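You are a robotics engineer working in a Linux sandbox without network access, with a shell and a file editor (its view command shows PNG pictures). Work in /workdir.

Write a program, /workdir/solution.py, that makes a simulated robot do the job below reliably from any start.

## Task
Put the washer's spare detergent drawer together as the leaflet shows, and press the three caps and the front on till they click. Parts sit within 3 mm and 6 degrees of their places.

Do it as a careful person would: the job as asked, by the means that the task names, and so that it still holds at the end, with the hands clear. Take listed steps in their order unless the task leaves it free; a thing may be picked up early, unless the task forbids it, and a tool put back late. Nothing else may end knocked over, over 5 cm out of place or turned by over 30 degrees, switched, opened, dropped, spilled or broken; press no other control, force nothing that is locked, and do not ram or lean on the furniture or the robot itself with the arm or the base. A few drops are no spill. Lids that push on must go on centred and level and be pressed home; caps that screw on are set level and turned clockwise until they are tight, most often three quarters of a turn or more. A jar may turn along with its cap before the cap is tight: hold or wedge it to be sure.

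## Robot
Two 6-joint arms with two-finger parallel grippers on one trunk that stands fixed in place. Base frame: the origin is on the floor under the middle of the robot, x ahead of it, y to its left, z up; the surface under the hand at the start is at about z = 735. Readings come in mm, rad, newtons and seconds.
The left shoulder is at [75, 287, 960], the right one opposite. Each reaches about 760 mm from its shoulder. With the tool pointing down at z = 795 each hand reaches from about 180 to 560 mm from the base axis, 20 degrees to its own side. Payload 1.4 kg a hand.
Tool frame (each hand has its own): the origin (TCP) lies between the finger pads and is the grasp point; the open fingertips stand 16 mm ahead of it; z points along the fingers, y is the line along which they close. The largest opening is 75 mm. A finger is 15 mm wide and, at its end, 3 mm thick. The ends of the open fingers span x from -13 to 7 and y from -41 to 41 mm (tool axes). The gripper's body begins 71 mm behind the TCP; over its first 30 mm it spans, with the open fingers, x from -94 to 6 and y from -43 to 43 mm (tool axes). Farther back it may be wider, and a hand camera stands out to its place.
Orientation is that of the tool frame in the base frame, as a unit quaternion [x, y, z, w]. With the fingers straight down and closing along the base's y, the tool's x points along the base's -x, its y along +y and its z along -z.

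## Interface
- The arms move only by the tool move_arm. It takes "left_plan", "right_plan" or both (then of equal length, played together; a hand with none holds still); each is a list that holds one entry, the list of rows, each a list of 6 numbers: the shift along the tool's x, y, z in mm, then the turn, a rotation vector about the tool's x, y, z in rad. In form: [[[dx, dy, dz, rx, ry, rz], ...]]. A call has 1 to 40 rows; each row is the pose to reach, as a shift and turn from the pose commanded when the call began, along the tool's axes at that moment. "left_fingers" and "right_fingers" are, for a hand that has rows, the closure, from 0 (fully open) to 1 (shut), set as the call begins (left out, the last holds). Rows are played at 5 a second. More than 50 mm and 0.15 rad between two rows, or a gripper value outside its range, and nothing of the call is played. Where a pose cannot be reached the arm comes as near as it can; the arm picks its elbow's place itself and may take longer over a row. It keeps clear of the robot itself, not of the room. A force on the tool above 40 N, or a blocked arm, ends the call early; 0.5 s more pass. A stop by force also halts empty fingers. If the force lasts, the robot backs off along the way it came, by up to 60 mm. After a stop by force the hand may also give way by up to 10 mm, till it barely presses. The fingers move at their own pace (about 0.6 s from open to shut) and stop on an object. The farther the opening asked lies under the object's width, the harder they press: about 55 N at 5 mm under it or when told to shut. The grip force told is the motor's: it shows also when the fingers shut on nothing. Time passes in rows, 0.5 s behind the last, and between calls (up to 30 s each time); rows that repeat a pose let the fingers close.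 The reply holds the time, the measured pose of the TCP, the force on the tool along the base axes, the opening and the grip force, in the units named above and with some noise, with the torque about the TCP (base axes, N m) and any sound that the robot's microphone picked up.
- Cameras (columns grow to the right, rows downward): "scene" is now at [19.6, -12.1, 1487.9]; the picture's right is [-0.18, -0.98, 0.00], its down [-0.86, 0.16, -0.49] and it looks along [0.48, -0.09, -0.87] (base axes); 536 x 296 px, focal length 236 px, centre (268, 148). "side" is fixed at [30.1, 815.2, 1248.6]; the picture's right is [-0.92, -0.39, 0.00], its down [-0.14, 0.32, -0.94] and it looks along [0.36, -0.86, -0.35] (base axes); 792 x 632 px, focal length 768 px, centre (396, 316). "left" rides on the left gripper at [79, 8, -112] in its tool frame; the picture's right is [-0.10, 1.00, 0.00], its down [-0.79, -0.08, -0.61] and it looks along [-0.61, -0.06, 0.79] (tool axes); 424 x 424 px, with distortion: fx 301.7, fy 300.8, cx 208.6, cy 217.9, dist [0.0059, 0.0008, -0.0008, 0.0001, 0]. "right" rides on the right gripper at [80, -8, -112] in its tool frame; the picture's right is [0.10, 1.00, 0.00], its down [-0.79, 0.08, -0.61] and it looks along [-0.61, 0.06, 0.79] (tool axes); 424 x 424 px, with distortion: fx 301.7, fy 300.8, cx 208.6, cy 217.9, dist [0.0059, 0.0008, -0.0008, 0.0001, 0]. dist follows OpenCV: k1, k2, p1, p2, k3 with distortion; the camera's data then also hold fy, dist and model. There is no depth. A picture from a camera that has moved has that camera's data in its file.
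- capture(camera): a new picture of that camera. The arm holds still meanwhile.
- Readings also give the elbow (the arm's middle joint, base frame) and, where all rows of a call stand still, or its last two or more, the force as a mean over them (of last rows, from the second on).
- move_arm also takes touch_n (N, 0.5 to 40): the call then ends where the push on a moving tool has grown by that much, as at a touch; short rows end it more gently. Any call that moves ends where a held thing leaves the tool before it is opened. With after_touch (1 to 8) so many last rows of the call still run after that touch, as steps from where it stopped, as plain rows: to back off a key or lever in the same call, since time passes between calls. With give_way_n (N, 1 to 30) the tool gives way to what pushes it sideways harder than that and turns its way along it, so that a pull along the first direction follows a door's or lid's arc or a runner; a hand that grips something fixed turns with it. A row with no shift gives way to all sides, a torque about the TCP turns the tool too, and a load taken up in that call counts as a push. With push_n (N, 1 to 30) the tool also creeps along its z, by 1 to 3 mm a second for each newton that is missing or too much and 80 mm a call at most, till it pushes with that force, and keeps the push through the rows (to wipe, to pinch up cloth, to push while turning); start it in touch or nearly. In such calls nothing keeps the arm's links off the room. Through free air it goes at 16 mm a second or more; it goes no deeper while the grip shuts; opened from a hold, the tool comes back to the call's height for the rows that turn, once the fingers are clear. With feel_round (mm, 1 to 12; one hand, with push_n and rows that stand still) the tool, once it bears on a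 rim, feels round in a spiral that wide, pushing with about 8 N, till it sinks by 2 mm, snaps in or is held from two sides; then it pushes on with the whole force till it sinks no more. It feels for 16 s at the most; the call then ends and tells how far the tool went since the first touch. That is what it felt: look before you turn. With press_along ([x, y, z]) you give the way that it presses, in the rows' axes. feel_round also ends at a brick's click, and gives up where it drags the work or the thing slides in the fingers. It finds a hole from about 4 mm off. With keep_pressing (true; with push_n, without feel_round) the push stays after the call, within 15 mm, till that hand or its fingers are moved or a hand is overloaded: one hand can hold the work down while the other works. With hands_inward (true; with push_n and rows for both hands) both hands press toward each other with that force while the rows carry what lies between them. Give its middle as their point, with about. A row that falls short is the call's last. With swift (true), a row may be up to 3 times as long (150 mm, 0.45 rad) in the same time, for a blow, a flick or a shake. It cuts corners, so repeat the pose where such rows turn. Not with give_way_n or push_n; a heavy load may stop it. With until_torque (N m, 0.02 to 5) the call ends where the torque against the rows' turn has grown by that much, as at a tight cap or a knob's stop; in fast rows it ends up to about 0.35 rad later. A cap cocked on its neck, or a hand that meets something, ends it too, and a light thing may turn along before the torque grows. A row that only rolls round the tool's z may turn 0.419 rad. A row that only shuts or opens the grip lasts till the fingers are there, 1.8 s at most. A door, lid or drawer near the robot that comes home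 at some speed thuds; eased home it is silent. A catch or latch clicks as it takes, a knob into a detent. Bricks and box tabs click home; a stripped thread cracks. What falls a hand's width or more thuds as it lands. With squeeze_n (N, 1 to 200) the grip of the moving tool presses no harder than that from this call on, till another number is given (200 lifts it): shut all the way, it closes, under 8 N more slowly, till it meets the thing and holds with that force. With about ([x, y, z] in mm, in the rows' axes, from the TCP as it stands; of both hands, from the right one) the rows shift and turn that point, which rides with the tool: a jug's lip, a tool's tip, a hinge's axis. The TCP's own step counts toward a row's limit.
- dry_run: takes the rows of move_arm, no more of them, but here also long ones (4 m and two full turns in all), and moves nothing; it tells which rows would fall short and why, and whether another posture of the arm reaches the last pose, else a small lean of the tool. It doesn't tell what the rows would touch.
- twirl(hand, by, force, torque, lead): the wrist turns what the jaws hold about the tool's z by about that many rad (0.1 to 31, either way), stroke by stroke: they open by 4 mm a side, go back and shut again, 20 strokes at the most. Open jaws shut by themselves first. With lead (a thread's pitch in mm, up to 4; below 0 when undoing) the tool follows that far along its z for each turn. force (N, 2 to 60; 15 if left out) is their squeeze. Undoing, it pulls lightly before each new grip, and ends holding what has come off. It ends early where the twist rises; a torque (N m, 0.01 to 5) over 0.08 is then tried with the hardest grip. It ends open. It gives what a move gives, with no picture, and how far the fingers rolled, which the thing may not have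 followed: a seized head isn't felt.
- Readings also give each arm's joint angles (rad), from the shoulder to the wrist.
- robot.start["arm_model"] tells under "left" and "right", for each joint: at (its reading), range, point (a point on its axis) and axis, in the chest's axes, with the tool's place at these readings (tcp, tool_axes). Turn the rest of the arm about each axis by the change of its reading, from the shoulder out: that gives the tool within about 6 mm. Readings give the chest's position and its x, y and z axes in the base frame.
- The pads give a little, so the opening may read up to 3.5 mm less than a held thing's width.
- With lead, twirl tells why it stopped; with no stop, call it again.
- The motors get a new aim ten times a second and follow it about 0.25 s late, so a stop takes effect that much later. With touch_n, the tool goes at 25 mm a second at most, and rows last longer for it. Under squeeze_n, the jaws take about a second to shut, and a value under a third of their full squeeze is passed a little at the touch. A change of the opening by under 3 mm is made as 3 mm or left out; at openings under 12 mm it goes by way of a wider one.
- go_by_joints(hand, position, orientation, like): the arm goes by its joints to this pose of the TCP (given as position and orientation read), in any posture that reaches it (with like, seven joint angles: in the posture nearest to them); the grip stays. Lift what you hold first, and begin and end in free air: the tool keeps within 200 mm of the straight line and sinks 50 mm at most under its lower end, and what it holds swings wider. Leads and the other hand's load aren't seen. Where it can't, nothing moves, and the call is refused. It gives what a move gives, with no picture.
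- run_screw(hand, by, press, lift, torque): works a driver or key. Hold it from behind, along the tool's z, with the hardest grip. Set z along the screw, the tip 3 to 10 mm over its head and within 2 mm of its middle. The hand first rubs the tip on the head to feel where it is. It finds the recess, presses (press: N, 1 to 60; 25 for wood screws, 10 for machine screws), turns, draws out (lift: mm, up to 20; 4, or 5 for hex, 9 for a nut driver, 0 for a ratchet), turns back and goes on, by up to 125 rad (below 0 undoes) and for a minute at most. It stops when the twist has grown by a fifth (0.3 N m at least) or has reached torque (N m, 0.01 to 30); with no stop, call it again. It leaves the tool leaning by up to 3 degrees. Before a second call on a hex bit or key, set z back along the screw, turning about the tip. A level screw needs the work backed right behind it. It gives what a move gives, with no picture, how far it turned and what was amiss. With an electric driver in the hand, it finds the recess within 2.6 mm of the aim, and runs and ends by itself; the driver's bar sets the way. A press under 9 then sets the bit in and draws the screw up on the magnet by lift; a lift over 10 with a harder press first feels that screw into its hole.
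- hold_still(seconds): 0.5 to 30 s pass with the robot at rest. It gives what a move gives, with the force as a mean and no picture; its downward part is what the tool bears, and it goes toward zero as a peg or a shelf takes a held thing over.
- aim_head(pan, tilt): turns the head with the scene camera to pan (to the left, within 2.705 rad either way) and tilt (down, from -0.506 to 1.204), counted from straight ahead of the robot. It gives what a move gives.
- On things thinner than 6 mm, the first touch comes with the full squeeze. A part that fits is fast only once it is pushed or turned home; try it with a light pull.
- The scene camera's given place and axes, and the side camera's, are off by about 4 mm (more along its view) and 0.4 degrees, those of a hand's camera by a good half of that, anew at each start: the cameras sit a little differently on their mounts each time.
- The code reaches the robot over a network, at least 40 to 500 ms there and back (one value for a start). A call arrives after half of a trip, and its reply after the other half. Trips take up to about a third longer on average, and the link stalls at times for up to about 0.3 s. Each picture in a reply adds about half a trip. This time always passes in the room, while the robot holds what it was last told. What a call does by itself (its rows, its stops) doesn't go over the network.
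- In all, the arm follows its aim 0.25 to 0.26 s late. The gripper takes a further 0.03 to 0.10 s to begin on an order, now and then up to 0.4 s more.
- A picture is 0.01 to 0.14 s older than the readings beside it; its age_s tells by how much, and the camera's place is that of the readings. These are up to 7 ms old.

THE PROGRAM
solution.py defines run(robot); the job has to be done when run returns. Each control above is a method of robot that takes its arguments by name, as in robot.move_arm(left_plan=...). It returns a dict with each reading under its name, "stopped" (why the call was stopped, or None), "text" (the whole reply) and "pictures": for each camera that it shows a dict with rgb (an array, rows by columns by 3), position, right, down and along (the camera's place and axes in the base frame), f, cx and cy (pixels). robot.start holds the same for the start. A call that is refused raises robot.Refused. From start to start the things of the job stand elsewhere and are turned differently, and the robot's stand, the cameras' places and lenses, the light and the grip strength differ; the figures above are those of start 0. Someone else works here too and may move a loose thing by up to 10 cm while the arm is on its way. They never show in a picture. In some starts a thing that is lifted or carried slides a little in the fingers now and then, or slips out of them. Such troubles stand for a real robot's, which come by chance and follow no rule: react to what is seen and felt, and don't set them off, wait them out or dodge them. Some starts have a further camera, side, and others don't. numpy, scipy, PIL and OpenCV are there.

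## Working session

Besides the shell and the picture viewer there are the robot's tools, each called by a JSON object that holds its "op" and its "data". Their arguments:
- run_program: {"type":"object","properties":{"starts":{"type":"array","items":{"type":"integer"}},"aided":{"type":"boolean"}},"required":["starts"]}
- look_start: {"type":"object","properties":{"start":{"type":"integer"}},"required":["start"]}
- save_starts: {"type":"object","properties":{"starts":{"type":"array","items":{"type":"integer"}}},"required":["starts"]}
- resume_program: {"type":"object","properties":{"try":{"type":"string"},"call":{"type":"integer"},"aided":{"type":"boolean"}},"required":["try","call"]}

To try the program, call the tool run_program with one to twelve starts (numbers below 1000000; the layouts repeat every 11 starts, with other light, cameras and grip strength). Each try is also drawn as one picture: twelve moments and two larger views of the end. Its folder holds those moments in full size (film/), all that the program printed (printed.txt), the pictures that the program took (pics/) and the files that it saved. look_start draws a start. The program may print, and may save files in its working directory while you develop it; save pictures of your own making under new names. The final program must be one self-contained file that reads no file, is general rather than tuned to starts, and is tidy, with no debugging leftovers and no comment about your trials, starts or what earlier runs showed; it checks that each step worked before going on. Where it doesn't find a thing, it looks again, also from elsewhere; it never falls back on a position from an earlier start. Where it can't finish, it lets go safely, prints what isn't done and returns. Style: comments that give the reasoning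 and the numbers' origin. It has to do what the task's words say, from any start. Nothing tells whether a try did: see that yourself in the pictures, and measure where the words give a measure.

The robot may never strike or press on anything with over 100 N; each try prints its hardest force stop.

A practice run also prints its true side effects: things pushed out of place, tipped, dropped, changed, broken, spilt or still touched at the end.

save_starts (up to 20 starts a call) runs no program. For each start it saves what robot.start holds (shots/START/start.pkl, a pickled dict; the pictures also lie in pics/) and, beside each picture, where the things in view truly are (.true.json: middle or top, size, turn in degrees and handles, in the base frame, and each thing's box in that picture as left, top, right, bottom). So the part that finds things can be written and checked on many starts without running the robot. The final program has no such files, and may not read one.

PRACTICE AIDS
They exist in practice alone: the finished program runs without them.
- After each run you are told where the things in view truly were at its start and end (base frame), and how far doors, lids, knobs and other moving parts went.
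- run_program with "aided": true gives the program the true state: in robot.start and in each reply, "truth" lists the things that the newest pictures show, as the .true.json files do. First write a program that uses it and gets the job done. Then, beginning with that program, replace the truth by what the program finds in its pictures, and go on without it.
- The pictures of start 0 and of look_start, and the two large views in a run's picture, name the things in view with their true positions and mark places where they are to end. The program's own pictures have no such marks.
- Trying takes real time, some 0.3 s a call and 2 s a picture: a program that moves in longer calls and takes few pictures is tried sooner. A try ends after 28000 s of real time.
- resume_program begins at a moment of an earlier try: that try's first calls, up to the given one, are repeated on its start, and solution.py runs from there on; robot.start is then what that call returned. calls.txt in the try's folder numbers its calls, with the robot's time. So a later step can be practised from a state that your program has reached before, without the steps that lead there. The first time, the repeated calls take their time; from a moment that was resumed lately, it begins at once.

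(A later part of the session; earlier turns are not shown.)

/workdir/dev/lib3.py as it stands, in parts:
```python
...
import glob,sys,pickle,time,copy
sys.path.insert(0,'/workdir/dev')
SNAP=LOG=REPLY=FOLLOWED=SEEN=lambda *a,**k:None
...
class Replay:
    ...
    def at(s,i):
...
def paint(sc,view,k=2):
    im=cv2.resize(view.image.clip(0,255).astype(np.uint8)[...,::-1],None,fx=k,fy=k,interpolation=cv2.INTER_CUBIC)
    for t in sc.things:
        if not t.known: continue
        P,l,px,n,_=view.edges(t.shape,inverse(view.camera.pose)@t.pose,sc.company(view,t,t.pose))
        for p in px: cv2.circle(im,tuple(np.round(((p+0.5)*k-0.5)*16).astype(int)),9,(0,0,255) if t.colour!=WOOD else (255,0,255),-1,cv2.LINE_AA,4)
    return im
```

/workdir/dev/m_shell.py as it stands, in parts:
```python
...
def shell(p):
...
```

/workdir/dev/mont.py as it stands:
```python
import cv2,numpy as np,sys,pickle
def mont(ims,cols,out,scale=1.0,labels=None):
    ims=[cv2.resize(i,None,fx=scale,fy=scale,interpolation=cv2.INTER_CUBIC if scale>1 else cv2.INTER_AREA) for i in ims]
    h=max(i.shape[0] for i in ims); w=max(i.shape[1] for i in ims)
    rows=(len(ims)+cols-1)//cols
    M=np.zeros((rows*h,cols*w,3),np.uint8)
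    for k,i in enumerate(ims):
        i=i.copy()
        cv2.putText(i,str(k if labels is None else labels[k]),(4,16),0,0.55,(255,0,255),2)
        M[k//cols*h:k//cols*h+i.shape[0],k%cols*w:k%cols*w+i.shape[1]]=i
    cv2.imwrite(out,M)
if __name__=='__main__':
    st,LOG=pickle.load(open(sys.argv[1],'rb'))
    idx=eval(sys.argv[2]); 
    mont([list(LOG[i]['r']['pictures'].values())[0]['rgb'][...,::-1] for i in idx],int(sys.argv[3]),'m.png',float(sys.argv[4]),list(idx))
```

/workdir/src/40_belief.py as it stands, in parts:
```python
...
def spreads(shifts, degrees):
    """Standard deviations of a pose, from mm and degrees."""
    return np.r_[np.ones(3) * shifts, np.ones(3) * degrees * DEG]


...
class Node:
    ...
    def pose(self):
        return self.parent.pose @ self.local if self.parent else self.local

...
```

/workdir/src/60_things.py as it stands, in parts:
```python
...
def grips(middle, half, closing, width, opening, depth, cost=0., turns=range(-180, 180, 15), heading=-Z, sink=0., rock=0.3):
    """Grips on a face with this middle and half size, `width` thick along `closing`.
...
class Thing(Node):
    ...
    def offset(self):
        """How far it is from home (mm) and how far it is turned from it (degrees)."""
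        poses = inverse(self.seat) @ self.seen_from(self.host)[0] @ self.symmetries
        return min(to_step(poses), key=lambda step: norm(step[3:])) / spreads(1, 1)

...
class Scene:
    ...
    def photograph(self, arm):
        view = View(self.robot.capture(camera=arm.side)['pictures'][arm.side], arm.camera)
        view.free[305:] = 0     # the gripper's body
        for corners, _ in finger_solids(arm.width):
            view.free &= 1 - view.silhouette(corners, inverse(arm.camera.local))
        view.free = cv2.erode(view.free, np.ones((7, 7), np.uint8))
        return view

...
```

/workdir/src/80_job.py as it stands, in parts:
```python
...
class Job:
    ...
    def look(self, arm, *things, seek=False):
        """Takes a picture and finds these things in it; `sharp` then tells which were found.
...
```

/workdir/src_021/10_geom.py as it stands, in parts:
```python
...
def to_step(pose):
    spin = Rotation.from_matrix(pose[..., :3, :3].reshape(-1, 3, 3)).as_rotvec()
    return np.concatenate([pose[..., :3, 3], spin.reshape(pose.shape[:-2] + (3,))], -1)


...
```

View /workdir/m.png

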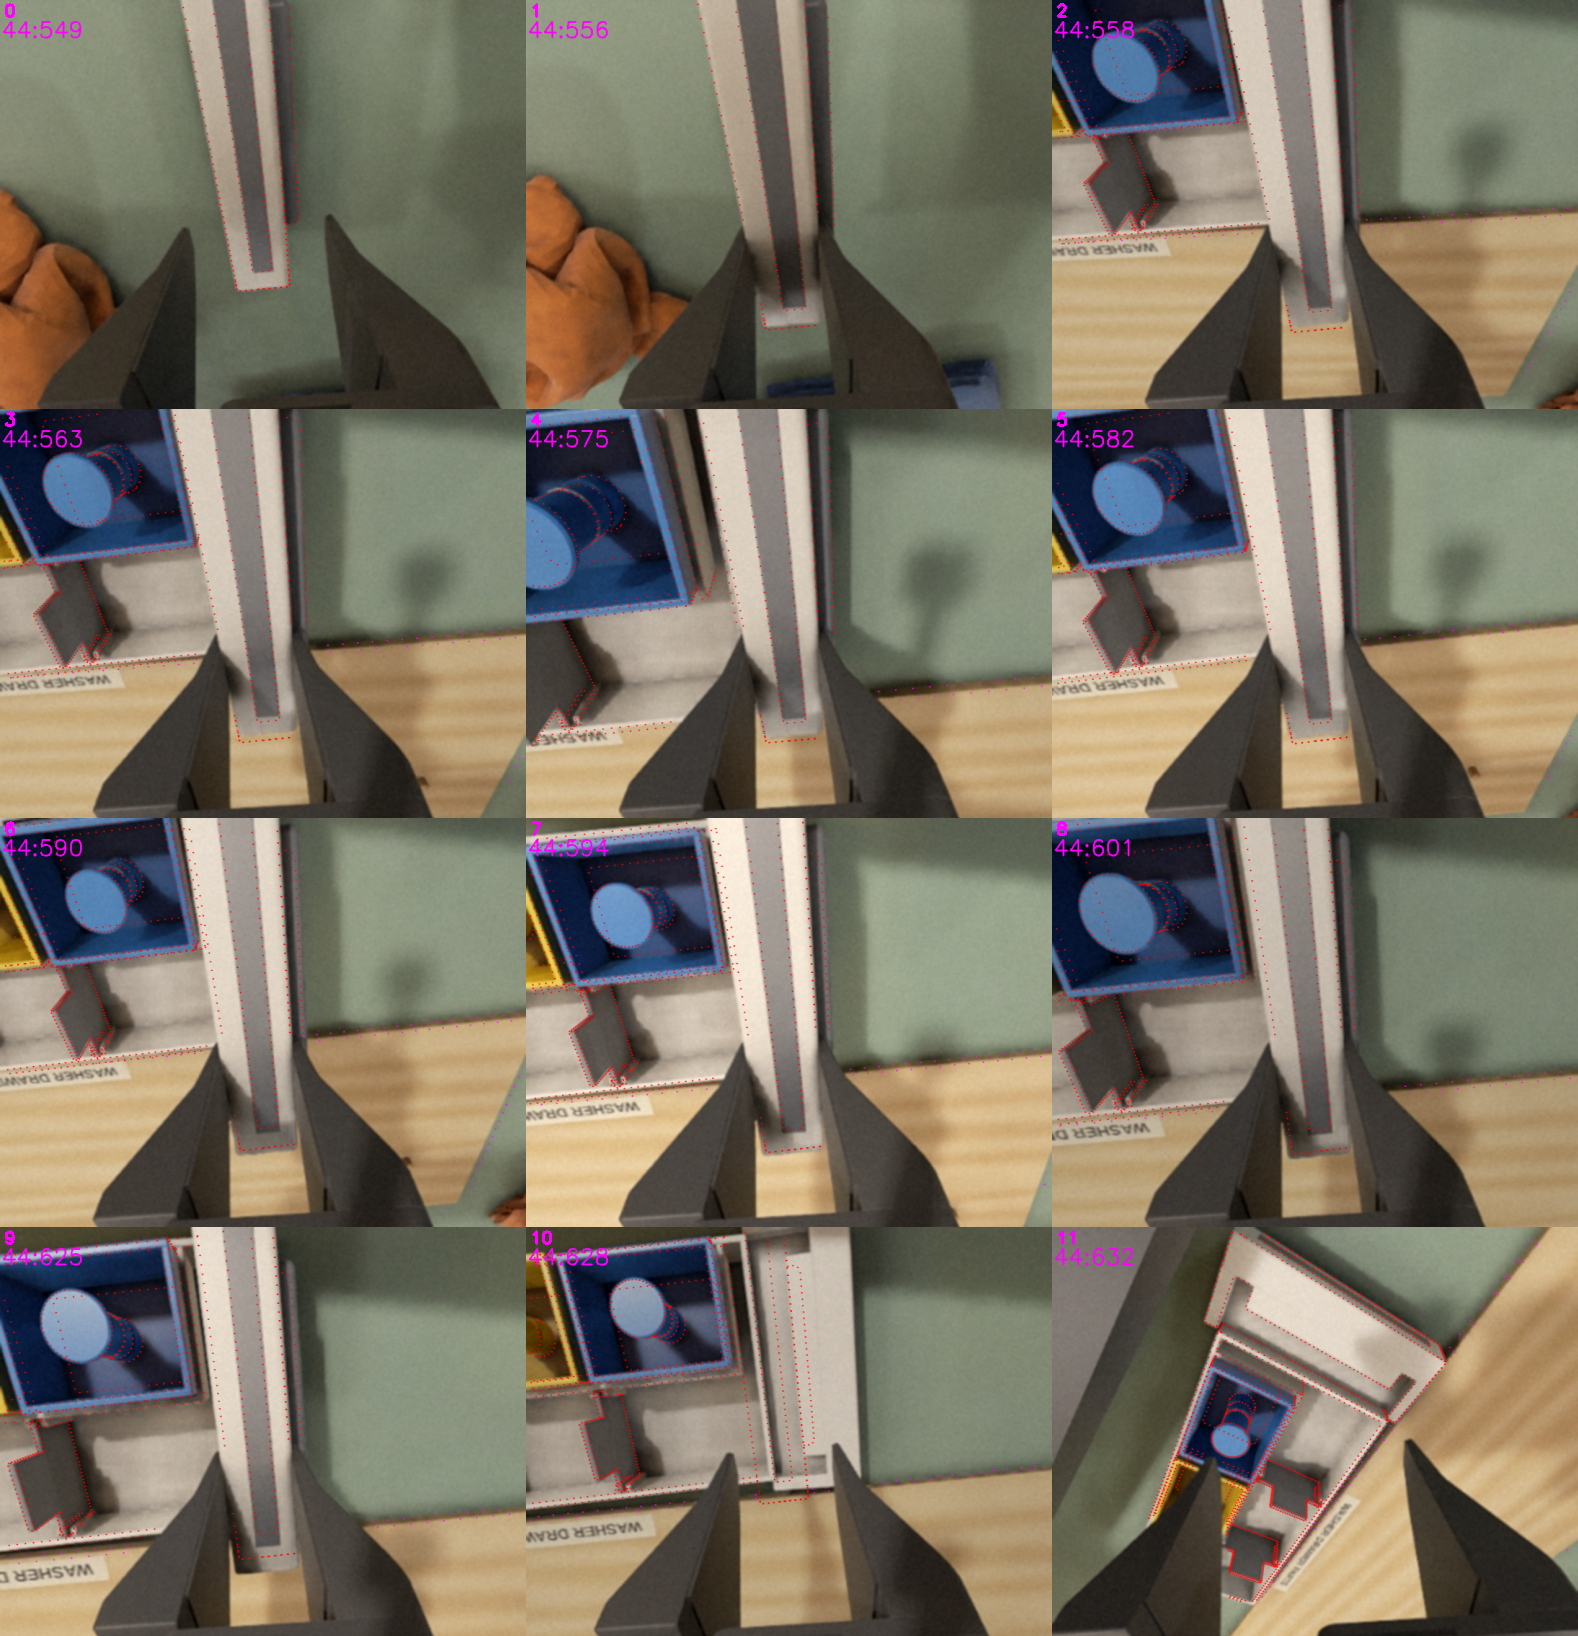

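```bash
cd /workdir && cat src/25_parts.py; for s in 34 37 47 35; do echo == $s; grep -n "PART front" -A900 runs/022_start$s/log.txt | grep -E "hop|dipped|hooked|went|sounded|ASTRAY|TROUBLE|rests|gripped" | cut -d- -f2- | cut -c1-110 | head -22; done
```

```text
# The parts' sizes were measured by fitting these solids to hand-camera pictures.
# Each has its origin in the middle of its underside.

POCKETS = {GREEN: -81., YELLOW: -6., BLUE: 69.}     # x in the shell, told by the floor labels
SLOTS = -54.2, 30.
FLOOR = 3.


def shell_solids():
    walls = [(-120, 120, -62.5, 62.5, 0, FLOOR), (-119, 108, -1, 2, 1, 35)]
    walls += [(-120, 120, y, y + 3, 0, 35) for y in (-62.5, 59.5)]
    walls += [(x, x + 3, -62.5, 62.5, 0, 35) for x in (-120, 117)]
    walls += [(x, x + 3, 1, 61, 1, 35) for x in (-45, 30, 105)]
    walls += [(x + side * 2.4, x + side * 4.4, y, y + 4.6, 1, 31.6)
              for x in SLOTS for side in (-1, 1) for y in (-60.5, -4.6)]
    labels = [(box(x - 30, x + 30, 8.75, 52.75, 1, 3.35), colour) for colour, x in POCKETS.items()]
    return [(box(*wall), WHITE) for wall in walls] + labels


def insert_solids(colour):
    solids = [box(-35.2, 35.2, -28, 28, 0, 3), drum(10, 1, 5.5), drum(4.5, 1, 38.8)]
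    solids += [box(-35.2, 35.2, side * 25.2, side * 28, 0, 45.7) for side in (-1, 1)]
    solids += [box(side * 32.4, side * 35.2, -28, 28, 0, 45.7) for side in (-1, 1)]
    return [(solid, colour) for solid in solids]


def cap_solids(colour):
    """A tube with a white ring round it, and a head with a rounded rim."""
    head = np.vstack([drum(11.8, 38.5, 40.9), drum(10.8, 40.9, 41.8)])
    return [(drum(8.75, 0, 12.5), colour), (drum(8.6, 1, 38), WHITE), (drum(8.75, 14.1, 39), colour), (head, colour)]


def front_solids():
    """A plate with a bridge, a tongue that hangs from it and two cheeks; a stripe and the handle."""
    body = [(-3.8, 13.3, -71.8, 71.8, 0, 52.7), (-13.3, 13.3, -71.8, 71.8, 33, 52.7),
            (-13.3, -9.3, -52.4, 52.4, 19.5, 35)]
    body += [(-13.3, 13.3, side * 64.2, side * 71.8, 0, 52.7) for side in (-1, 1)]
    return [(box(*part), WHITE) for part in body] + [
        (box(-4.1, 5.5, -60.3, 60.3, 52, 53), GREY), (chamfered(9, 20.7, -45, 45, 29.2, 38.8, 2), GREY)]


DIVIDER = [(box(-1.35, 1.35, -28.4, 28.4, 0, 31.7), GREY), (box(-1.35, 1.35, -14.7, 14.7, 1, 55.9), GREY)]
STAND = [(box(*part), WOOD) for side in (-1, 1) for part in (
    (side * 2.4, side * 7, -34.1, 34.1, 0, 11.5), (-7, 7, side * 29.3, side * 34.1, 0, 11.5))]
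BOARD = [(box(-380, 380, -117.5, 117.5, 0, 9), WOOD)]
PEG = [(drum(4.5, 0, 12), WOOD)]
LEAFLET = [(box(0, 3, -215, 215, 0, 310), PRINT)]
== 34
535 1232   hop front right 46.5 52.7 75.0 lean 45 last False [ 361. -316.  807.]
543 1262    gripped 52.5 52.7 [ 0.3 -0.1 -0.5  0.1  0.   0.2]
547 1273       ASTRAY
554 1285   hop front right 25.0 26.6 54.0 lean 45 last False [ 344. -301.  735.]
558 1297       ASTRAY
563 1308    gripped 26.5 26.6 [ 0.9  0.2 -0.2 -0.  -0.   0. ]
574 1329   hop front right 3.9 26.6 54.0 lean 0 last True [295. 119. 739.]
583 1352    gripped 26.5 26.6 [ 0.8  0.4  0.1 -0.1 -0.1  0.1]
590 1367       ASTRAY
597 1386    dipped [-1.5  1.7 19.5  0.3  0.7  0.1]
598 1390    hooked [-2.8  3.  16.3 -0.  -0.6  0.2]
599 1392    went [ 0.1  1.9 32.1  0.1 -0.4 -0.1]
599 1392    sounded 0.9
604 1410    went [-3.3  2.5  0.1  0.5  0.2 -0.2]
615 1434    dipped [ 1.7  1.8 17.2  0.6  0.4 -0.1]
616 1438    hooked [-0.1  1.1 15.5 -0.5 -1.  -0.1]
617 1441    went [ 2.2  0.5 30.5 -0.2 -0.6  0. ]
617 1441    sounded 2.5
619 1451    went [ 1.8 -3.4 32.9 -0.7 -0.9 -0.5]
628 1471    dipped [ 2.   0.  17.2  0.   0.1 -0.1]
629 1475    hooked [ 0.6 -1.1 15.8 -1.  -1.3  0.1]
630 1478    went [ 1.1 -0.3 30.5 -0.5 -0.6  0.3]
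== 37
525 1246   hop front right 13.9 26.6 54.0 lean 3 last False [ 496. -101.  744.]
536 1268    gripped 26.7 26.6 [-0.4 -1.2  0.6  0.1  0.1  0.1]
547 1290   hop front right 4.5 26.6 54.0 lean 0 last True [273. 111. 738.]
556 1314    gripped 26.4 26.6 [ 0.7  0.7  0.3 -0.2  0.2 -0.1]
563 1330       ASTRAY
566 1339    dipped [ 3.3 -0.2 17.2 -0.1  0.1 -0.1]
567 1343    hooked [ 2.2 -1.4 16.1 -1.1 -1.4  0.3]
568 1345    went [ 3.6 -1.1 32.1 -0.7 -0.9  0.2]
568 1345    sounded 0.9
570 1356    went [-0.2 -2.1 32.3  0.1 -0.4 -0.4]
580 1380    dipped [ 2.9 -0.4 17.4 -0.1  0.1  0.2]
581 1384    hooked [ 1.5 -1.2 16.2 -1.1 -1.2  0.6]
582 1387    went [ 3.3 -2.  32.2 -0.7 -0.8 -0. ]
582 1387    sounded 0.8
584 1398    went [-0.7 -2.4 32.1  0.2 -0.5 -0.5]
594 1422    dipped [ 2.9 -0.7 17.4 -0.   0.2 -0. ]
595 1426    hooked [ 1.8 -0.4 15.7 -0.9 -1.2  0.5]
596 1429    went [ 3.2 -1.  31.5 -0.5 -0.7  0. ]
596 1429    sounded 1.5
598 1439    went [ 0.3 -3.1 33.2 -0.1 -0.3 -0.4]
605 1455    dipped [ 2.5 -0.6 18.3  0.2  0.1 -0.3]
606 1459    hooked [ 0.6 -1.5 16.4 -0.8 -1.1  0.3]
== 47
568 1264   hop front right 13.8 26.6 54.0 lean 3 last False [ 496. -101.  744.]
579 1300    gripped 26.7 26.6 [-2.3  2.  -2.   0.2 -0.4 -0.3]
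590 1322   hop front right 1.8 26.6 54.0 lean 0 last True [274.  94. 738.]
597 1342    gripped 26.5 26.6 [ 1.3 -1.   0.7  0.3 -0.2  0.1]
603 1355       ASTRAY
606 1363    dipped [ 5.   1.2 17.7  0.6 -0.3  0.1]
607 1367    hooked [ 3.5  1.1 14.4 -0.  -1.6  0.3]
608 1370    went [ 4.2  1.7 30.   0.4 -0.9 -0.2]
608 1370    sounded 3.0
612 1385    went [ 0.1  0.3 16.4  0.3  0.  -0.1]
617 1394       ASTRAY
618 1398    dipped [ 2.  -1.  16.4 -0.9  1.1 -0.1]
619 1402    hooked [ 0.8 -1.1 14.6 -0.7 -0.7  0.2]
620 1404    went [ 1.3 -1.4 30.8 -0.2 -0.1  0.1]
620 1404    sounded 2.2
622 1415    went [ 2.  -1.8 32.9 -0.2 -0.4 -0.4]
635 1446    dipped [ 3.2 -0.2 18.3  0.2 -0.2 -0.1]
636 1450    hooked [ 1.5 -0.9 15.8 -0.5 -1.2  0.2]
637 1453    went [ 3.1 -0.7 31.9 -0.1 -0.6 -0.2]
637 1453    sounded 1.1
639 1463    went [ 1.5 -1.4 32.2  0.  -0.2 -0.3]
646 1479    dipped [ 2.3  0.1 17.5  0.1  0.   0. ]
== 35
599 1602   hop front left 56.8 52.7 75.0 lean 16 last False [359. 479. 748.]
605 1619    gripped 52.5 52.7 [0.8 0.1 1.1 0.  0.  0.2]
616 1644   hop front left 42.4 52.7 75.0 lean 45 last False [356. 481. 807.]
627 1669    gripped 52.5 52.7 [ 3.1 -1.1 -0.7  0.   0.1 -0.5]
639 1696   hop front left 22.2 26.6 54.0 lean 45 last False [344. 459. 735.]
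650 1724    gripped 26.6 26.6 [ 1.4  1.1  0.1  0.   0.3 -0. ]
662 1754   hop front left 1.7 26.6 54.0 lean 0 last True [327. 130. 738.]
666 1768   hop front left 4.3 26.6 54.0 lean 1 last True [327. 130. 738.]
677 1793    gripped 26.2 26.6 [ 1.   0.   1.7 -0.1  0.2  0.2]
690 1828    dipped [ 4.7  1.5 16.7  0.4 -0.2  0.1]
691 1832    hooked [ 2.5  6.4 14.   1.1 -0.5  0.4]
692 1835    went [ 3.8  4.9 28.7  0.9 -0.4  0. ]
692 1835    sounded 4.3
695 1850    went [ 0.1 -2.4 19.7 -0.5  0.2  0.4]
698 1855       ASTRAY
702 1867    dipped [ 3.1 -1.1  6.8  0.3  0.3  0.4]
703 1871    hooked [ 0.1 -1.3  1.1 -0.2  0.1  0.2]
704 1873    went [ 0.6 -1.6 14.6 -0.2  0.1  0.4]
704 1873    sounded -1.1
707 1887    went [-1.2 -0.8  0.  -0.3  0.3  0.1]
711 1894    rests [-0.27 -0.29  1.59 -0.15  0.98 -0.19] True
726 1929    rests [-0.04 -0.01  0.01  0.66  0.86  0.25] False
```

```bash
cd /workdir && cat src/30_view.py
```

```text
# ---------------------------------------------------------------- pictures

# For each colour: mean, spread and correlations of log(red/green), log(blue/green) and
# log(green), sampled from the cameras' pictures under varied light.
PALETTE = np.array([
    [-.04, -.17, 5.24, .026, .031, .15, -.3, -.1, .6], [.13, -.28, 5.30, .05, .065, .17, -.8, -.8, .6],
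    [.06, -.10, 5.29, .033, .048, .20, -.7, -.5, .6], [.11, -.15, 4.75, .045, .05, .22, -.7, -.5, .4],
    [-.48, -.51, 4.80, .18, .12, .35, .8, .3, .3], [.22, -1.11, 5.0, .075, .31, .33, -.66, -.84, .36],
    [-.34, .32, 4.65, .13, .105, .33, -.86, .5, -.7]]).reshape(-1, 3, 3)
TABLE_COLOUR = np.float32([164, 174, 147])          # the mean in those pictures
ALIKE = np.eye(PRINT + 1, PRINT, dtype=np.float32)
ALIKE[PRINT, WHITE:] = 1                            # the leaflet's pictures have all the parts' colours
ALIKE[WHITE, GREY] = ALIKE[GREY, WHITE] = 0.5       # white in shadow looks like grey in full light
BEARINGS = 10               # edge directions that the search tells apart
SCATTER = np.outer(np.arange(400), (0.754878, 0.569840)) % 1    # spread evenly over a square


def camera_pose(picture):
    axes = np.transpose([picture['right'], picture['down'], picture['along']])
    return frame(Rotation.from_matrix(axes).as_matrix(), picture['position'])


def blur(image, sigma):
    return cv2.GaussianBlur(image, (0, 0), sigma)


class View:
    """One picture with its lens. `free` marks the pixels that the robot doesn't cover.

    Poses are in the camera's frame; `others` are (shape, pose) of things that may hide one.
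    """

    def __init__(self, picture, camera):
        self.camera = camera
        self.focal = np.array([picture['f'], picture.get('fy', picture['f'])])
        self.centre = np.array([picture['cx'], picture['cy']]) - 0.5
        self.lens = picture.get('dist', np.zeros(5))
        self.image = blur(picture['rgb'] * camera.gains, 0.5)
        self.size = np.array(self.image.shape[1::-1])
        self.free = np.ones(self.image.shape[:2], np.uint8)
        self.worth = np.ones(self.image.shape[:2], np.float32)      # what an edge counts for at each pixel

    def balance(self, places):
        """Sets the camera's gains so that the table gets the colour that the palette goes by. Of
        these places on it, the 30 % that look least red are taken to be bare. Tells if enough show."""
        points = carry(inverse(self.camera.pose), np.insert(places, 2, TABLE_TOP, axis=1))
        pixels = self.project(points[points[:, 2] > 0])
        colours = self.read(blur(self.image, 2).transpose(2, 0, 1), pixels[self.shows(pixels)]).T + 1
        if len(colours) > 100:
            redness = colours[:, 0] / colours[:, 1]
            gains = TABLE_COLOUR / np.median(colours[redness <= np.percentile(redness, 30)], axis=0)
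            self.camera.gains, self.image = self.camera.gains * gains, self.image * gains
        return len(colours) > 100

    def toned_down(self, colours, edges=0.):
        """A copy in which these shares of the colours and edges don't count."""
        view = copy.copy(self)
        view.colours, view.contours = self.colours * (1 - colours), self.contours * (1 - edges)
        view.worth = self.worth - edges
        return view

    def project(self, points):
        """Pixels of points (OpenCV's lens model)."""
        k1, k2, p1, p2 = self.lens[:4]
        flat = np.clip(points[..., :2] / np.maximum(points[..., 2:], 1), -3, 3)
        r2 = (flat * flat).sum(-1, keepdims=True)
        flat = flat * (1 + k1 * r2 + k2 * r2 * r2 + 2 * flat @ [[p2], [p1]]) + r2 * [p2, p1]
        return flat * self.focal + self.centre

    def ray(self, pixels):
        rays = np.insert((pixels - self.centre) / self.focal, 2, 1, axis=-1)
        rays[..., :2] += (pixels - self.project(rays)) / self.focal
        return unit(rays)

    def read(self, image, pixels):
        u, v = np.moveaxis(np.clip(pixels, 0, self.size - 1).round().astype(int), -1, 0)
        return image[..., v, u]

    def shows(self, pixels):
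        return ((pixels > 3) & (pixels < self.size - 4)).all(-1) & (self.read(self.free, pixels) > 0)

    def silhouette(self, corners, pose):
        mask = np.zeros_like(self.free)
        outline = cv2.convexHull(self.project(carry(pose, corners)).round().astype(np.int32))
        return cv2.fillConvexPoly(mask, outline, 1)

    @cached_property
    def colours(self):
        """For each colour, the chance that a pixel has it (Student's t, 5 degrees of freedom)."""
        logs = np.log(self.image + 20) @ np.float32([[1, 0, 0], [-1, -1, 1], [0, 1, 0]])
        chances = []
        for mean, spread, (a, b, c) in PALETTE:
            root = np.linalg.cholesky(np.outer(spread, spread) * [[1, a, b], [a, 1, c], [b, c, 1]])
            far = (logs - np.float32(mean)) @ np.float32(np.linalg.inv(root).T)
            chances.append((1 + (far * far).sum(-1) / 5) ** -4 / np.float32(root.diagonal().prod()))
        # The added 1 stands for all colours that aren't in the palette.
        return np.array(chances) / (sum(chances) + 1) * self.free

    @cached_property
    def contours(self):
        """For each direction, how much of an edge (0 to 1) runs by a pixel."""
        du, dv = (cv2.Sobel(self.image, -1, *order, scale=1 / 8) for order in ((1, 0), (0, 1)))
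        uu, uv, vv = (du * du).sum(-1), (du * dv).sum(-1), (dv * dv).sum(-1)
        maps = []
        for angle in np.arange(BEARINGS) * np.pi / BEARINGS:
            c, s = float(np.cos(angle)), float(np.sin(angle))
            across = np.abs(c * c * uu + 2 * c * s * uv + s * s * vv)
            clean = np.sqrt(across) - 1.5 * np.sqrt(np.abs(uu + vv - across))
            maps.append(blur(np.clip(clean / 12, 0, 1) * self.free, 0.8))
        return np.array(maps)

    def unhidden(self, points, others):
        clear = np.ones(len(points), bool)
        for other, where in others:
            way = other.hit(inverse(where)[:3, 3], unit(points) @ where[:3, :3])[0]
            clear &= way > norm(points, axis=1) - 3
        return clear

    def edges(self, shape, pose, others=()):
        """Points, lengths, pixels and picture normals of the shape's edges in sight, and for
        each 1 or -1 if its normal points out of or into the shape, 0 at a crease."""
        seen, rim = shape.outline(inverse(pose)[:3, 3])
        points = carry(pose, shape.point[seen])
        pixels = self.project(points)
        along = self.project(points + unit(shape.step[seen]) @ pose[:3, :3].T) - pixels
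        # An edge that points at the camera has no direction in the picture.
        keep = self.shows(pixels) & (norm(along, axis=1) * points[:, 2] > 0.3 * self.focal[0])
        keep[keep] = self.unhidden(points[keep], others)
        normals = unit(along[keep])[:, ::-1] * (-1, 1)
        seen, pixels = seen[keep], pixels[keep]
        beside = self.project(carry(pose, (shape.point + shape.n1 + shape.n2)[seen])) - pixels
        outward = np.sign((beside * normals).sum(1)) * rim[keep]
        return shape.point[seen], norm(shape.step[seen], axis=1), pixels, normals, outward

    def render(self, things):
        """The colour that each pixel would have with only these (shape, pose) on the table, and
        which pixels would lie on or next to an edge."""
        colours, depth = np.full(self.free.shape, TABLE, np.uint8), np.full(self.free.shape, 1e4, np.float32)
        for shape, pose in things:
            inside = np.argwhere(self.silhouette(shape.corners, pose))
            for some in np.array_split(inside, 1 + len(inside) // 5000):
                way, colour = shape.hit(inverse(pose)[:3, 3], self.ray(some[:, ::-1]) @ pose[:3, :3])
                nearer = way < depth[tuple(some.T)]
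                depth[tuple(some[nearer].T)], colours[tuple(some[nearer].T)] = way[nearer], colour[nearer]
        # Across a square crease the depth bends by a pixel's width or more.
        edges = (np.abs(cv2.Laplacian(depth, -1)) > 0.6 * depth / self.focal[0]) | (cv2.Laplacian(colours, -1) > 0)
        return colours, cv2.dilate(edges.astype(np.float32), np.ones((3, 3)))

    def faces(self, shape, pose, others=()):
        """Pixels spread over the shape's faces in sight, their colours, and the share of it that
        shows; 25000 pixels count as the whole."""
        outline = self.project(carry(pose, shape.corners))
        framed = np.clip(outline, 0, self.size)
        pixels = framed.min(0) + SCATTER * np.ptp(framed, axis=0)
        rays = self.ray(pixels)
        way, colours = shape.hit(inverse(pose)[:3, 3], rays @ pose[:3, :3])
        keep = np.isfinite(way) & self.shows(pixels)
        keep[keep] = self.unhidden(rays[keep] * way[keep, None], others)
        area = keep.mean() * np.ptp(framed, axis=0).prod()
        whole = np.isfinite(way).mean() * np.ptp(outline, axis=0).prod()
        return pixels[keep], colours[keep], area / np.clip(whole, 1, 25000)

    def agreement(self, shape, pose, others=()):
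        """How well (0 to 1) the picture has the shape's colours where the shape would be."""
        pixels, wanted, _ = self.faces(shape, pose, others)
        return (self.read(self.colours, pixels).T * ALIKE[wanted]).sum() / max(len(pixels), 1)

    def plainness(self, shape, pose, others=()):
        """How free of stray edges (0 to 1) the picture is where the shape's faces would be. A change
        of brightness by 1 % a pixel is shading, one by 5 % an edge."""
        pixels = self.faces(shape, pose, others)[0]
        light = np.log(self.image.sum(-1) + 60)
        slope = np.hypot(*(cv2.Sobel(light, -1, *order, scale=1 / 8) for order in ((1, 0), (0, 1))))
        stray = np.clip((slope - 0.01) / 0.04, 0, 1) * (1 - self.render([(shape, pose), *others])[1])
        return np.exp(-2 * self.read(stray, pixels).mean()) if len(pixels) else 0.

    def marking(self, shape, pose, others=()):
        """How plainly (0 to 1) the shape's grey is darker than its white; a third darker is plain."""
        pixels, wanted, _ = self.faces(shape, pose, others)
        white, grey = (self.read(self.image[..., 1], pixels[wanted == colour]) for colour in (WHITE, GREY))
        if min(len(white), len(grey)) < 3:
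            return 0.4
        return np.clip(3 * (np.median(white) + 20) / (np.median(grey) + 20) - 3, 0, 1)

    def slide(self, shape, poses, reach, others=(), leeway=0):
        """Slides each pose over the picture, by up to `reach` pixels, to where its colours and
        edges suit best; an edge may be `leeway` pixels off. Gives (score, pose), the best first."""
        stride = 1 + reach // 20
        reach -= reach % stride
        contours = [blur(cv2.dilate(layer, np.ones((leeway + 1,) * 2)), leeway / 2 + 0.1) for layer in self.contours]
        maps = np.concatenate([np.tensordot(ALIKE, self.colours, 1), contours])
        maps = np.pad(maps, ((0, 0), (reach, reach), (reach, reach)))
        windows = sliding_window_view(maps, (2 * reach + 1,) * 2, (1, 2))[..., ::stride, ::stride]
        found = []
        for pose in poses:
            rims, normals = self.edges(shape, pose, others)[2:4]
            pixels, wanted, _ = self.faces(shape, pose, others)
            if min(len(rims), len(pixels)) < 6:
                continue
            bearings = np.round(np.arctan2(*normals.T[::-1]) / np.pi * BEARINGS).astype(int) % BEARINGS
            score = sum(windows[(layers, *spots.round().astype(int).T[::-1])].mean(0)
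                        for layers, spots in ((wanted, pixels), (len(ALIKE) + bearings, rims)))
            move = np.array(np.unravel_index(score.argmax(), score.shape))[::-1] * stride - reach
            # Turned about the camera, a shape keeps its looks.
            swing = align(self.ray(pixels.mean(0)), self.ray(pixels.mean(0) + move))
            found.append((score.max(), frame(swing) @ pose))
        return ranked(found)

    def match(self, pixels, normals, reach):
        """The nearest strong edge across each point: its offset in pixels and a weight."""
        steps = np.arange(-reach - 1.5, reach + 1.6, 0.5)
        lines = pixels[:, None] + steps[:, None] * normals[:, None]
        profile = 0
        for aside in (-1, 0, 1):
            where = (lines + aside * normals[:, None, ::-1] * (1, -1)).astype(np.float32)
            profile += cv2.remap(self.image, where, None, cv2.INTER_CUBIC,
                                 borderMode=cv2.BORDER_REPLICATE) / 3
        slope = norm(profile[:, 2:] - profile[:, :-2], axis=2)
        before, here, after = slope[:, :-2], slope[:, 1:-1], slope[:, 2:]
        # Grain gives slopes of up to 4 levels a pixel; 20 is a plain edge.
        strength = np.where((here > before) & (here >= after) & (here > 4), np.minimum(here / 20, 1), 0)
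        strength = strength * self.read(self.worth, lines[:, 2:-2])
        offset = steps[2:-2] + 0.25 * (before - after) / np.minimum(before - 2 * here + after, -1e-6)
        best = (strength * np.exp(-0.5 * (steps[2:-2] / (0.6 * reach)) ** 2)).argmax(1)
        rows = np.arange(len(best))
        return np.where(strength[rows, best] > 0, offset[rows, best], 0), strength[rows, best]

    def fit(self, shape, pose, guess, spread, others=(), reaches=(4, 3, 2, 2)):
        """Pulls a shape's edges onto the picture's, held by `guess` with covariance `spread`.

        Gives the pose, the share of edges that match and the edges' information matrix.
        """
        # Blur makes thin things look up to half a pixel stouter, which mustn't pass for nearness;
        # so the swelling of the outline is a seventh unknown.
        hold, swell = block_diag(np.linalg.inv(spread), 1 / 0.4 ** 2), 0.
        for reach in reaches:
            points, lengths, pixels, normals, outward = self.edges(shape, pose, others)
            if len(points) < 6:
                return guess, 0., np.zeros((6, 6))
            offset, strength = self.match(pixels, normals, reach)
            target = pixels + offset[:, None] * normals
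            for _ in range(3):
                seen = carry(pose, points)
                miss = ((self.project(seen) - target) * normals).sum(1) + swell * outward
                pull = np.c_[normals, -(normals * seen[:, :2]).sum(1) / seen[:, 2]]
                pull = pull * self.focal[0] / seen[:, 2:] @ pose[:3, :3]
                slope = np.c_[pull, np.cross(points, pull), outward]
                # Neighbours err alike: 6 pixels of edge count as one reading good to 0.6.
                weight = (strength * np.minimum(lengths * self.focal[0] / seen[:, 2] / 6, 1)
                          / 0.6 ** 2 / (1 + (miss / (0.3 * reach)) ** 2))
                information = slope.T @ (slope * weight[:, None])
                astray = np.append(to_step(inverse(guess) @ pose), swell)
                step = -np.linalg.solve(information + hold, slope.T @ (weight * miss) + hold @ astray)
                pose, swell = pose @ to_pose(step[:6]), swell + step[6]
        information = (information - np.outer(information[6], information[6]) / (information + hold)[6, 6])[:6, :6]
        self.swell = swell  # DEV
        # A long thing's short ends alone tell how far along it lies, so rare directions count more.
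        lengths = lengths / np.sqrt((normals @ normals.T) ** 4 @ lengths)
        share = (strength * np.exp(-0.5 * (miss / 0.7) ** 2)) @ lengths / lengths.sum()
        return pose, share, information
```

```bash
cd /workdir && export OMP_NUM_THREADS=1 && cat > /tmp/c.py <<'E'
import sys; sys.path.insert(0,'/workdir/dev')
from lib3 import *
ims=[]
for st,idx in ((37,(558,560,563)),(47,(599,601,603)),(34,(585,587,590))):
    rp=Replay(f'22:{st}')
    for i in idx:
        i=min(rp.snaps,key=lambda k:abs(k-i)); arm,things=rp.at(i); sc=rp.scene; t=things[-1]
        if i==min(rp.snaps,key=lambda k:abs(k-idx[0])): first=t.local.copy()
        t.local=first
        v=sc.photograph(arm)
        im=paint(sc,v,4)[0:1400,560:1260].copy(); cv2.putText(im,'%s:%d'%(st,i),(2,80),0,1.5,(255,0,255),3); ims.append(im)
        print(st,i,(to_step(t.local@t.grips[arm.grip].tool)/spreads(1,1)).round(1))
mont(ims,5,'/workdir/m.png',0.55)
E
python3 /tmp/c.py; for s in 37:556 47:597 34:583; do grep -A14 -E "^ *${s#*:} .*gripped" runs/022_start${s%:*}/log.txt | cut -c1-100; done
```

```text
37 558 [-0.7  0.  -0.3  0.  -0.2  0. ]
37 560 [-0.7  0.  -0.3  0.  -0.2  0. ]
37 563 [-0.7  0.  -0.3  0.  -0.2  0. ]
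47 599 [-1.3  0.  -0.7  0.   0.2  0. ]
47 601 [-1.3  0.  -0.7  0.   0.2  0. ]
47 603 [-1.3  0.  -0.7  0.   0.2  0. ]
34 585 [-0.8  0.  -0.1  0.   0.1  0. ]
34 587 [-0.8  0.  -0.1  0.   0.1  0. ]
34 590 [-0.8  0.  -0.1  0.   0.1  0. ]
556 1314    gripped 26.4 26.6 [ 0.7  0.7  0.3 -0.2  0.2 -0.1]
558 1317       follow front 0.65 jump 9.7 1.0
560 1322       follow shell 0.48 jump 5.9 1.6
560 1322       follow front 0.60 jump 9.8 0.3
561 1327    settle [-0.52 -1.25  0.59] [ 0.01  0.31 -0.47  0.05  0.05  0.04] [ 0.14 -0.16 -0.43  0.1
562 1330    settle [-0.06  0.49  0.63] [-0.11  0.13 -0.06  0.05  0.16 -0.13] [ 0.08 -0.08 -0.47  0.1
563 1330       follow shell 0.43 jump 3.6 0.6
563 1330       ASTRAY
563 1330       follow shell 0.52 jump 3.6 0.7
563 1330       follow front 0.59 jump 10.3 0.1
563 1330    miss [ 3.75 -2.37  0.68] [-5. -0. -0.]
564 1335    settle [0.87 0.43 0.33] [ 0.06  0.23 -0.32  0.32  0.03 -0.13] [ 0.11  0.06 -0.66  0.34  
565 1335       follow shell 0.53 jump 0.6 0.2
565 1335       follow front 0.59 jump 10.4 0.1
565 1335    miss [ 0.9   0.26 -0.3 ] [-5. -0. -0.]
597 1342    gripped 26.5 26.6 [ 1.3 -1.   0.7  0.3 -0.2  0.1]
599 1344       follow front 0.55 jump 10.1 0.8
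601 1350       follow shell 0.42 jump 5.9 2.1
601 1350       follow front 0.57 jump 11.5 0.4
602 1355    settle [-0.28 -0.53 -1.88] [-0.   -0.06 -0.33  0.34 -0.02  0.23] [-0.06 -0.09 -0.4   0.1
603 1355       follow shell 0.41 jump 3.9 0.4
603 1355       ASTRAY
603 1355       follow shell 0.49 jump 3.9 0.5
603 1355       follow front 0.57 jump 12.0 0.1
603 1355    miss [ 2.8  -3.9  -2.39] [-5. -0. -0.]
604 1360    settle [ 0.44 -0.7  -0.72] [ 0.08 -0.37  0.49 -0.41  0.04 -0.03] [-0.01 -0.31 -0.11 -0.0
605 1360       follow shell 0.51 jump 1.0 0.2
605 1360       follow front 0.58 jump 12.0 0.2
605 1360    miss [ 0.18 -1.28 -1.21] [-5. -0. -0.]
606 1363    dipped [ 5.   1.2 17.7  0.6 -0.3  0.1]
583 1352    gripped 26.5 26.6 [ 0.8  0.4  0.1 -0.1 -0.1  0.1]
585 1354       follow front 0.45 jump 5.0 2.6
587 1359       follow shell 0.39 jump 5.7 3.1
587 1359       follow front 0.51 jump 6.2 0.6
588 1364    settle [-3.28 -7.29 -5.27] [ 0.15  0.71 -2.92  0.74  0.11  0.21] [-0.08  0.51 -1.    0.7
589 1367    settle [-1.67 -3.69 -5.42] [ 0.15 -1.18  0.83 -0.79 -0.12  0.21] [ 0.01 -0.09 -0.5   0.2
590 1367       follow shell 0.39 jump 4.6 0.4
590 1367       ASTRAY
590 1367       follow shell 0.45 jump 4.5 0.5
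590 1367       follow front 0.50 jump 6.7 0.2
590 1367    miss [ 2.45 -6.89 -5.87] [-5. -0. -0.]
591 1372    settle [ 0.   -0.62 -3.59] [ 0.07 -0.37 -0.14  0.2  -0.   -0.24] [ 0.05 -0.32 -0.58  0.3
592 1375    settle [-1.69 -2.97 -5.18] [ 0.07 -0.72  0.04 -0.2  -0.11  0.35] [ 0.09 -0.75 -0.56  0.2
593 1375       follow shell 0.43 jump 1.8 0.3
593 1375       follow front 0.53 jump 7.6 0.2
```

View /workdir/m.png

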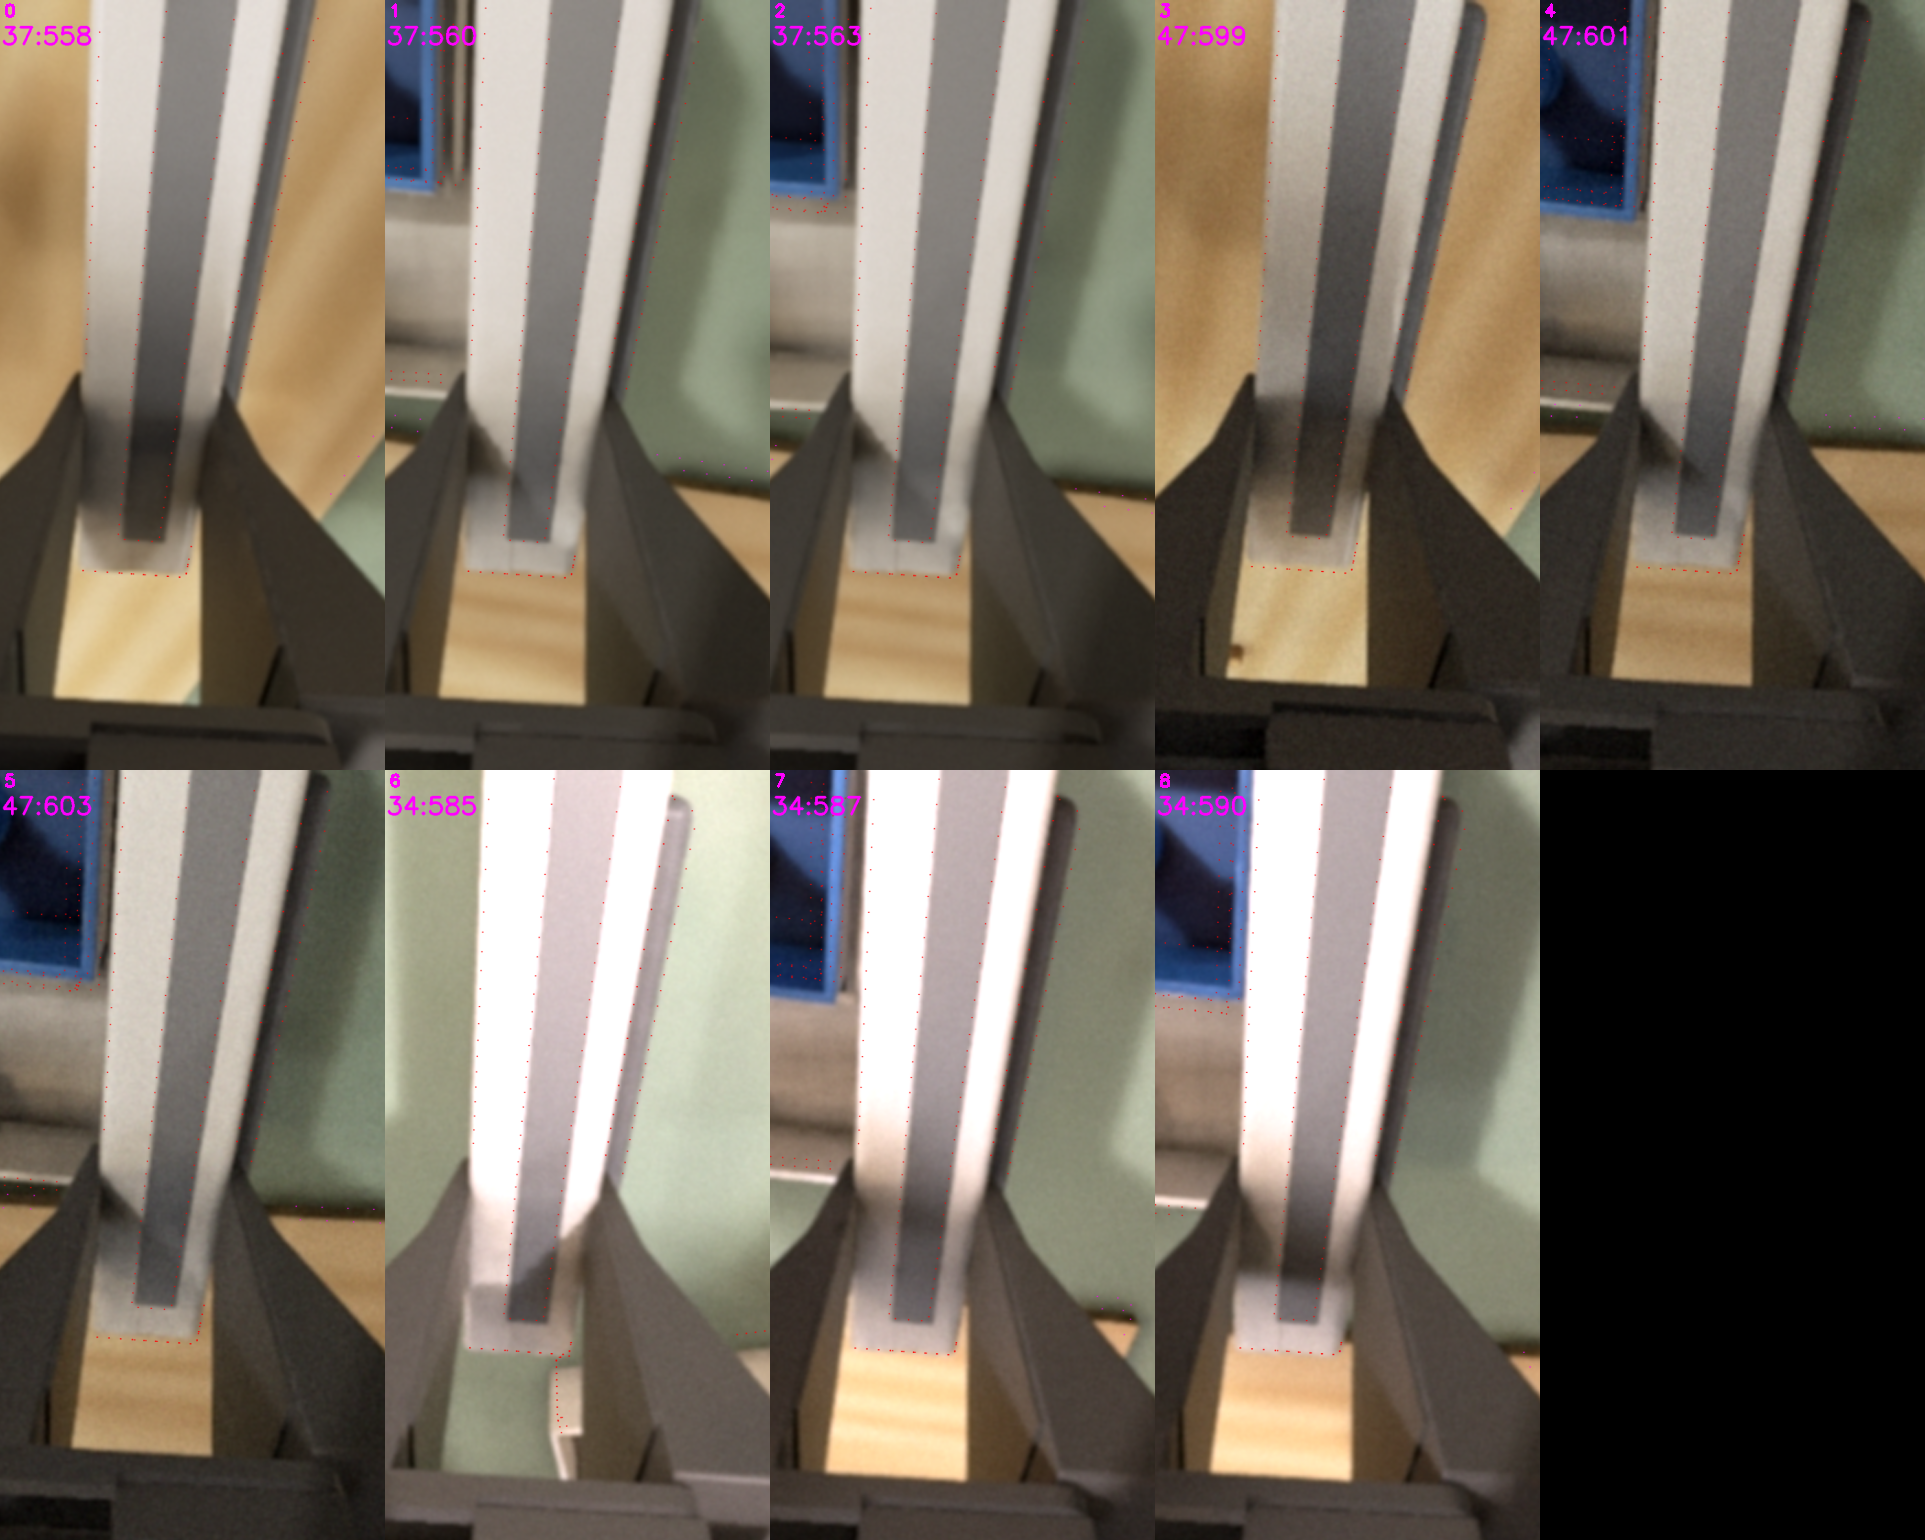

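```bash
cd /workdir && export OMP_NUM_THREADS=1 && cat > /tmp/c.py <<'E'
import sys; sys.path.insert(0,'/workdir/dev')
from lib3 import *
ims=[]
for st,idx in ((37,(560,565)),(47,(601,605)),(34,(587,596))):
    rp=Replay(f'22:{st}')
    for i in idx:
        i=min(rp.snaps,key=lambda k:abs(k-i)); arm,things=rp.at(i); sc=rp.scene; t=things[-1]
        rp.job.look(arm,*things); v=sc.photograph(arm)
        im=paint(sc,v,4)[0:1100,0:1050].copy(); cv2.putText(im,'%s:%d'%(st,i),(2,80),0,1.5,(255,0,255),3); ims.append(im)
        print(st,i,(to_step(t.local@t.grips[arm.grip].tool)/spreads(1,1)).round(1), t.offset().round(1), sc.shell.pose[:3,3].round(1), sc.shell.pose[2,:3].round(3))
mont(ims,3,'/workdir/m.png',0.62)
E
python3 /tmp/c.py
```

```text
37 560 [-3.8  0.7 -1.5  0.6 -0.4 -0.6] [ 6.8  0.4 55.4  1.4 -0.2  0.7] [283.7 -14.2 735.3] [ 0.01 -0.    1.  ]
37 565 [-4.3  0.7 -1.3  0.8 -0.3 -0.6] [ 2.7 -0.9 38.7 -0.1  0.1 -0.1] [281.3 -11.3 735.3] [ 0.01 -0.    1.  ]
47 601 [-3.8  0.4 -1.7 -0.7 -0.  -0.2] [ 0.5  5.4 54.6  2.2  1.   0. ] [276.7 -30.7 735.6] [ 0.01 -0.    1.  ]
47 605 [-4.5  0.4 -1.5 -0.6  0.1 -0.3] [ 1.2 -0.1 37.8  0.4  0.4 -0. ] [274.9 -27.3 735.6] [ 0.01 -0.    1.  ]
34 587 [-1.   0.6 -0.8  0.4 -3.1 -0.3] [ 4.   6.8 55.8 -3.1  1.3  1.5] [299.5  -5.8 735.3] [0.01 0.01 1.  ]
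34 596 [-2.   0.7 -1.1  0.6 -3.8 -0.3] [-2.   1.9 33.5  0.5  0.9  0.2] [297.4  -2.9 735.3] [0.01 0.01 1.  ]
```

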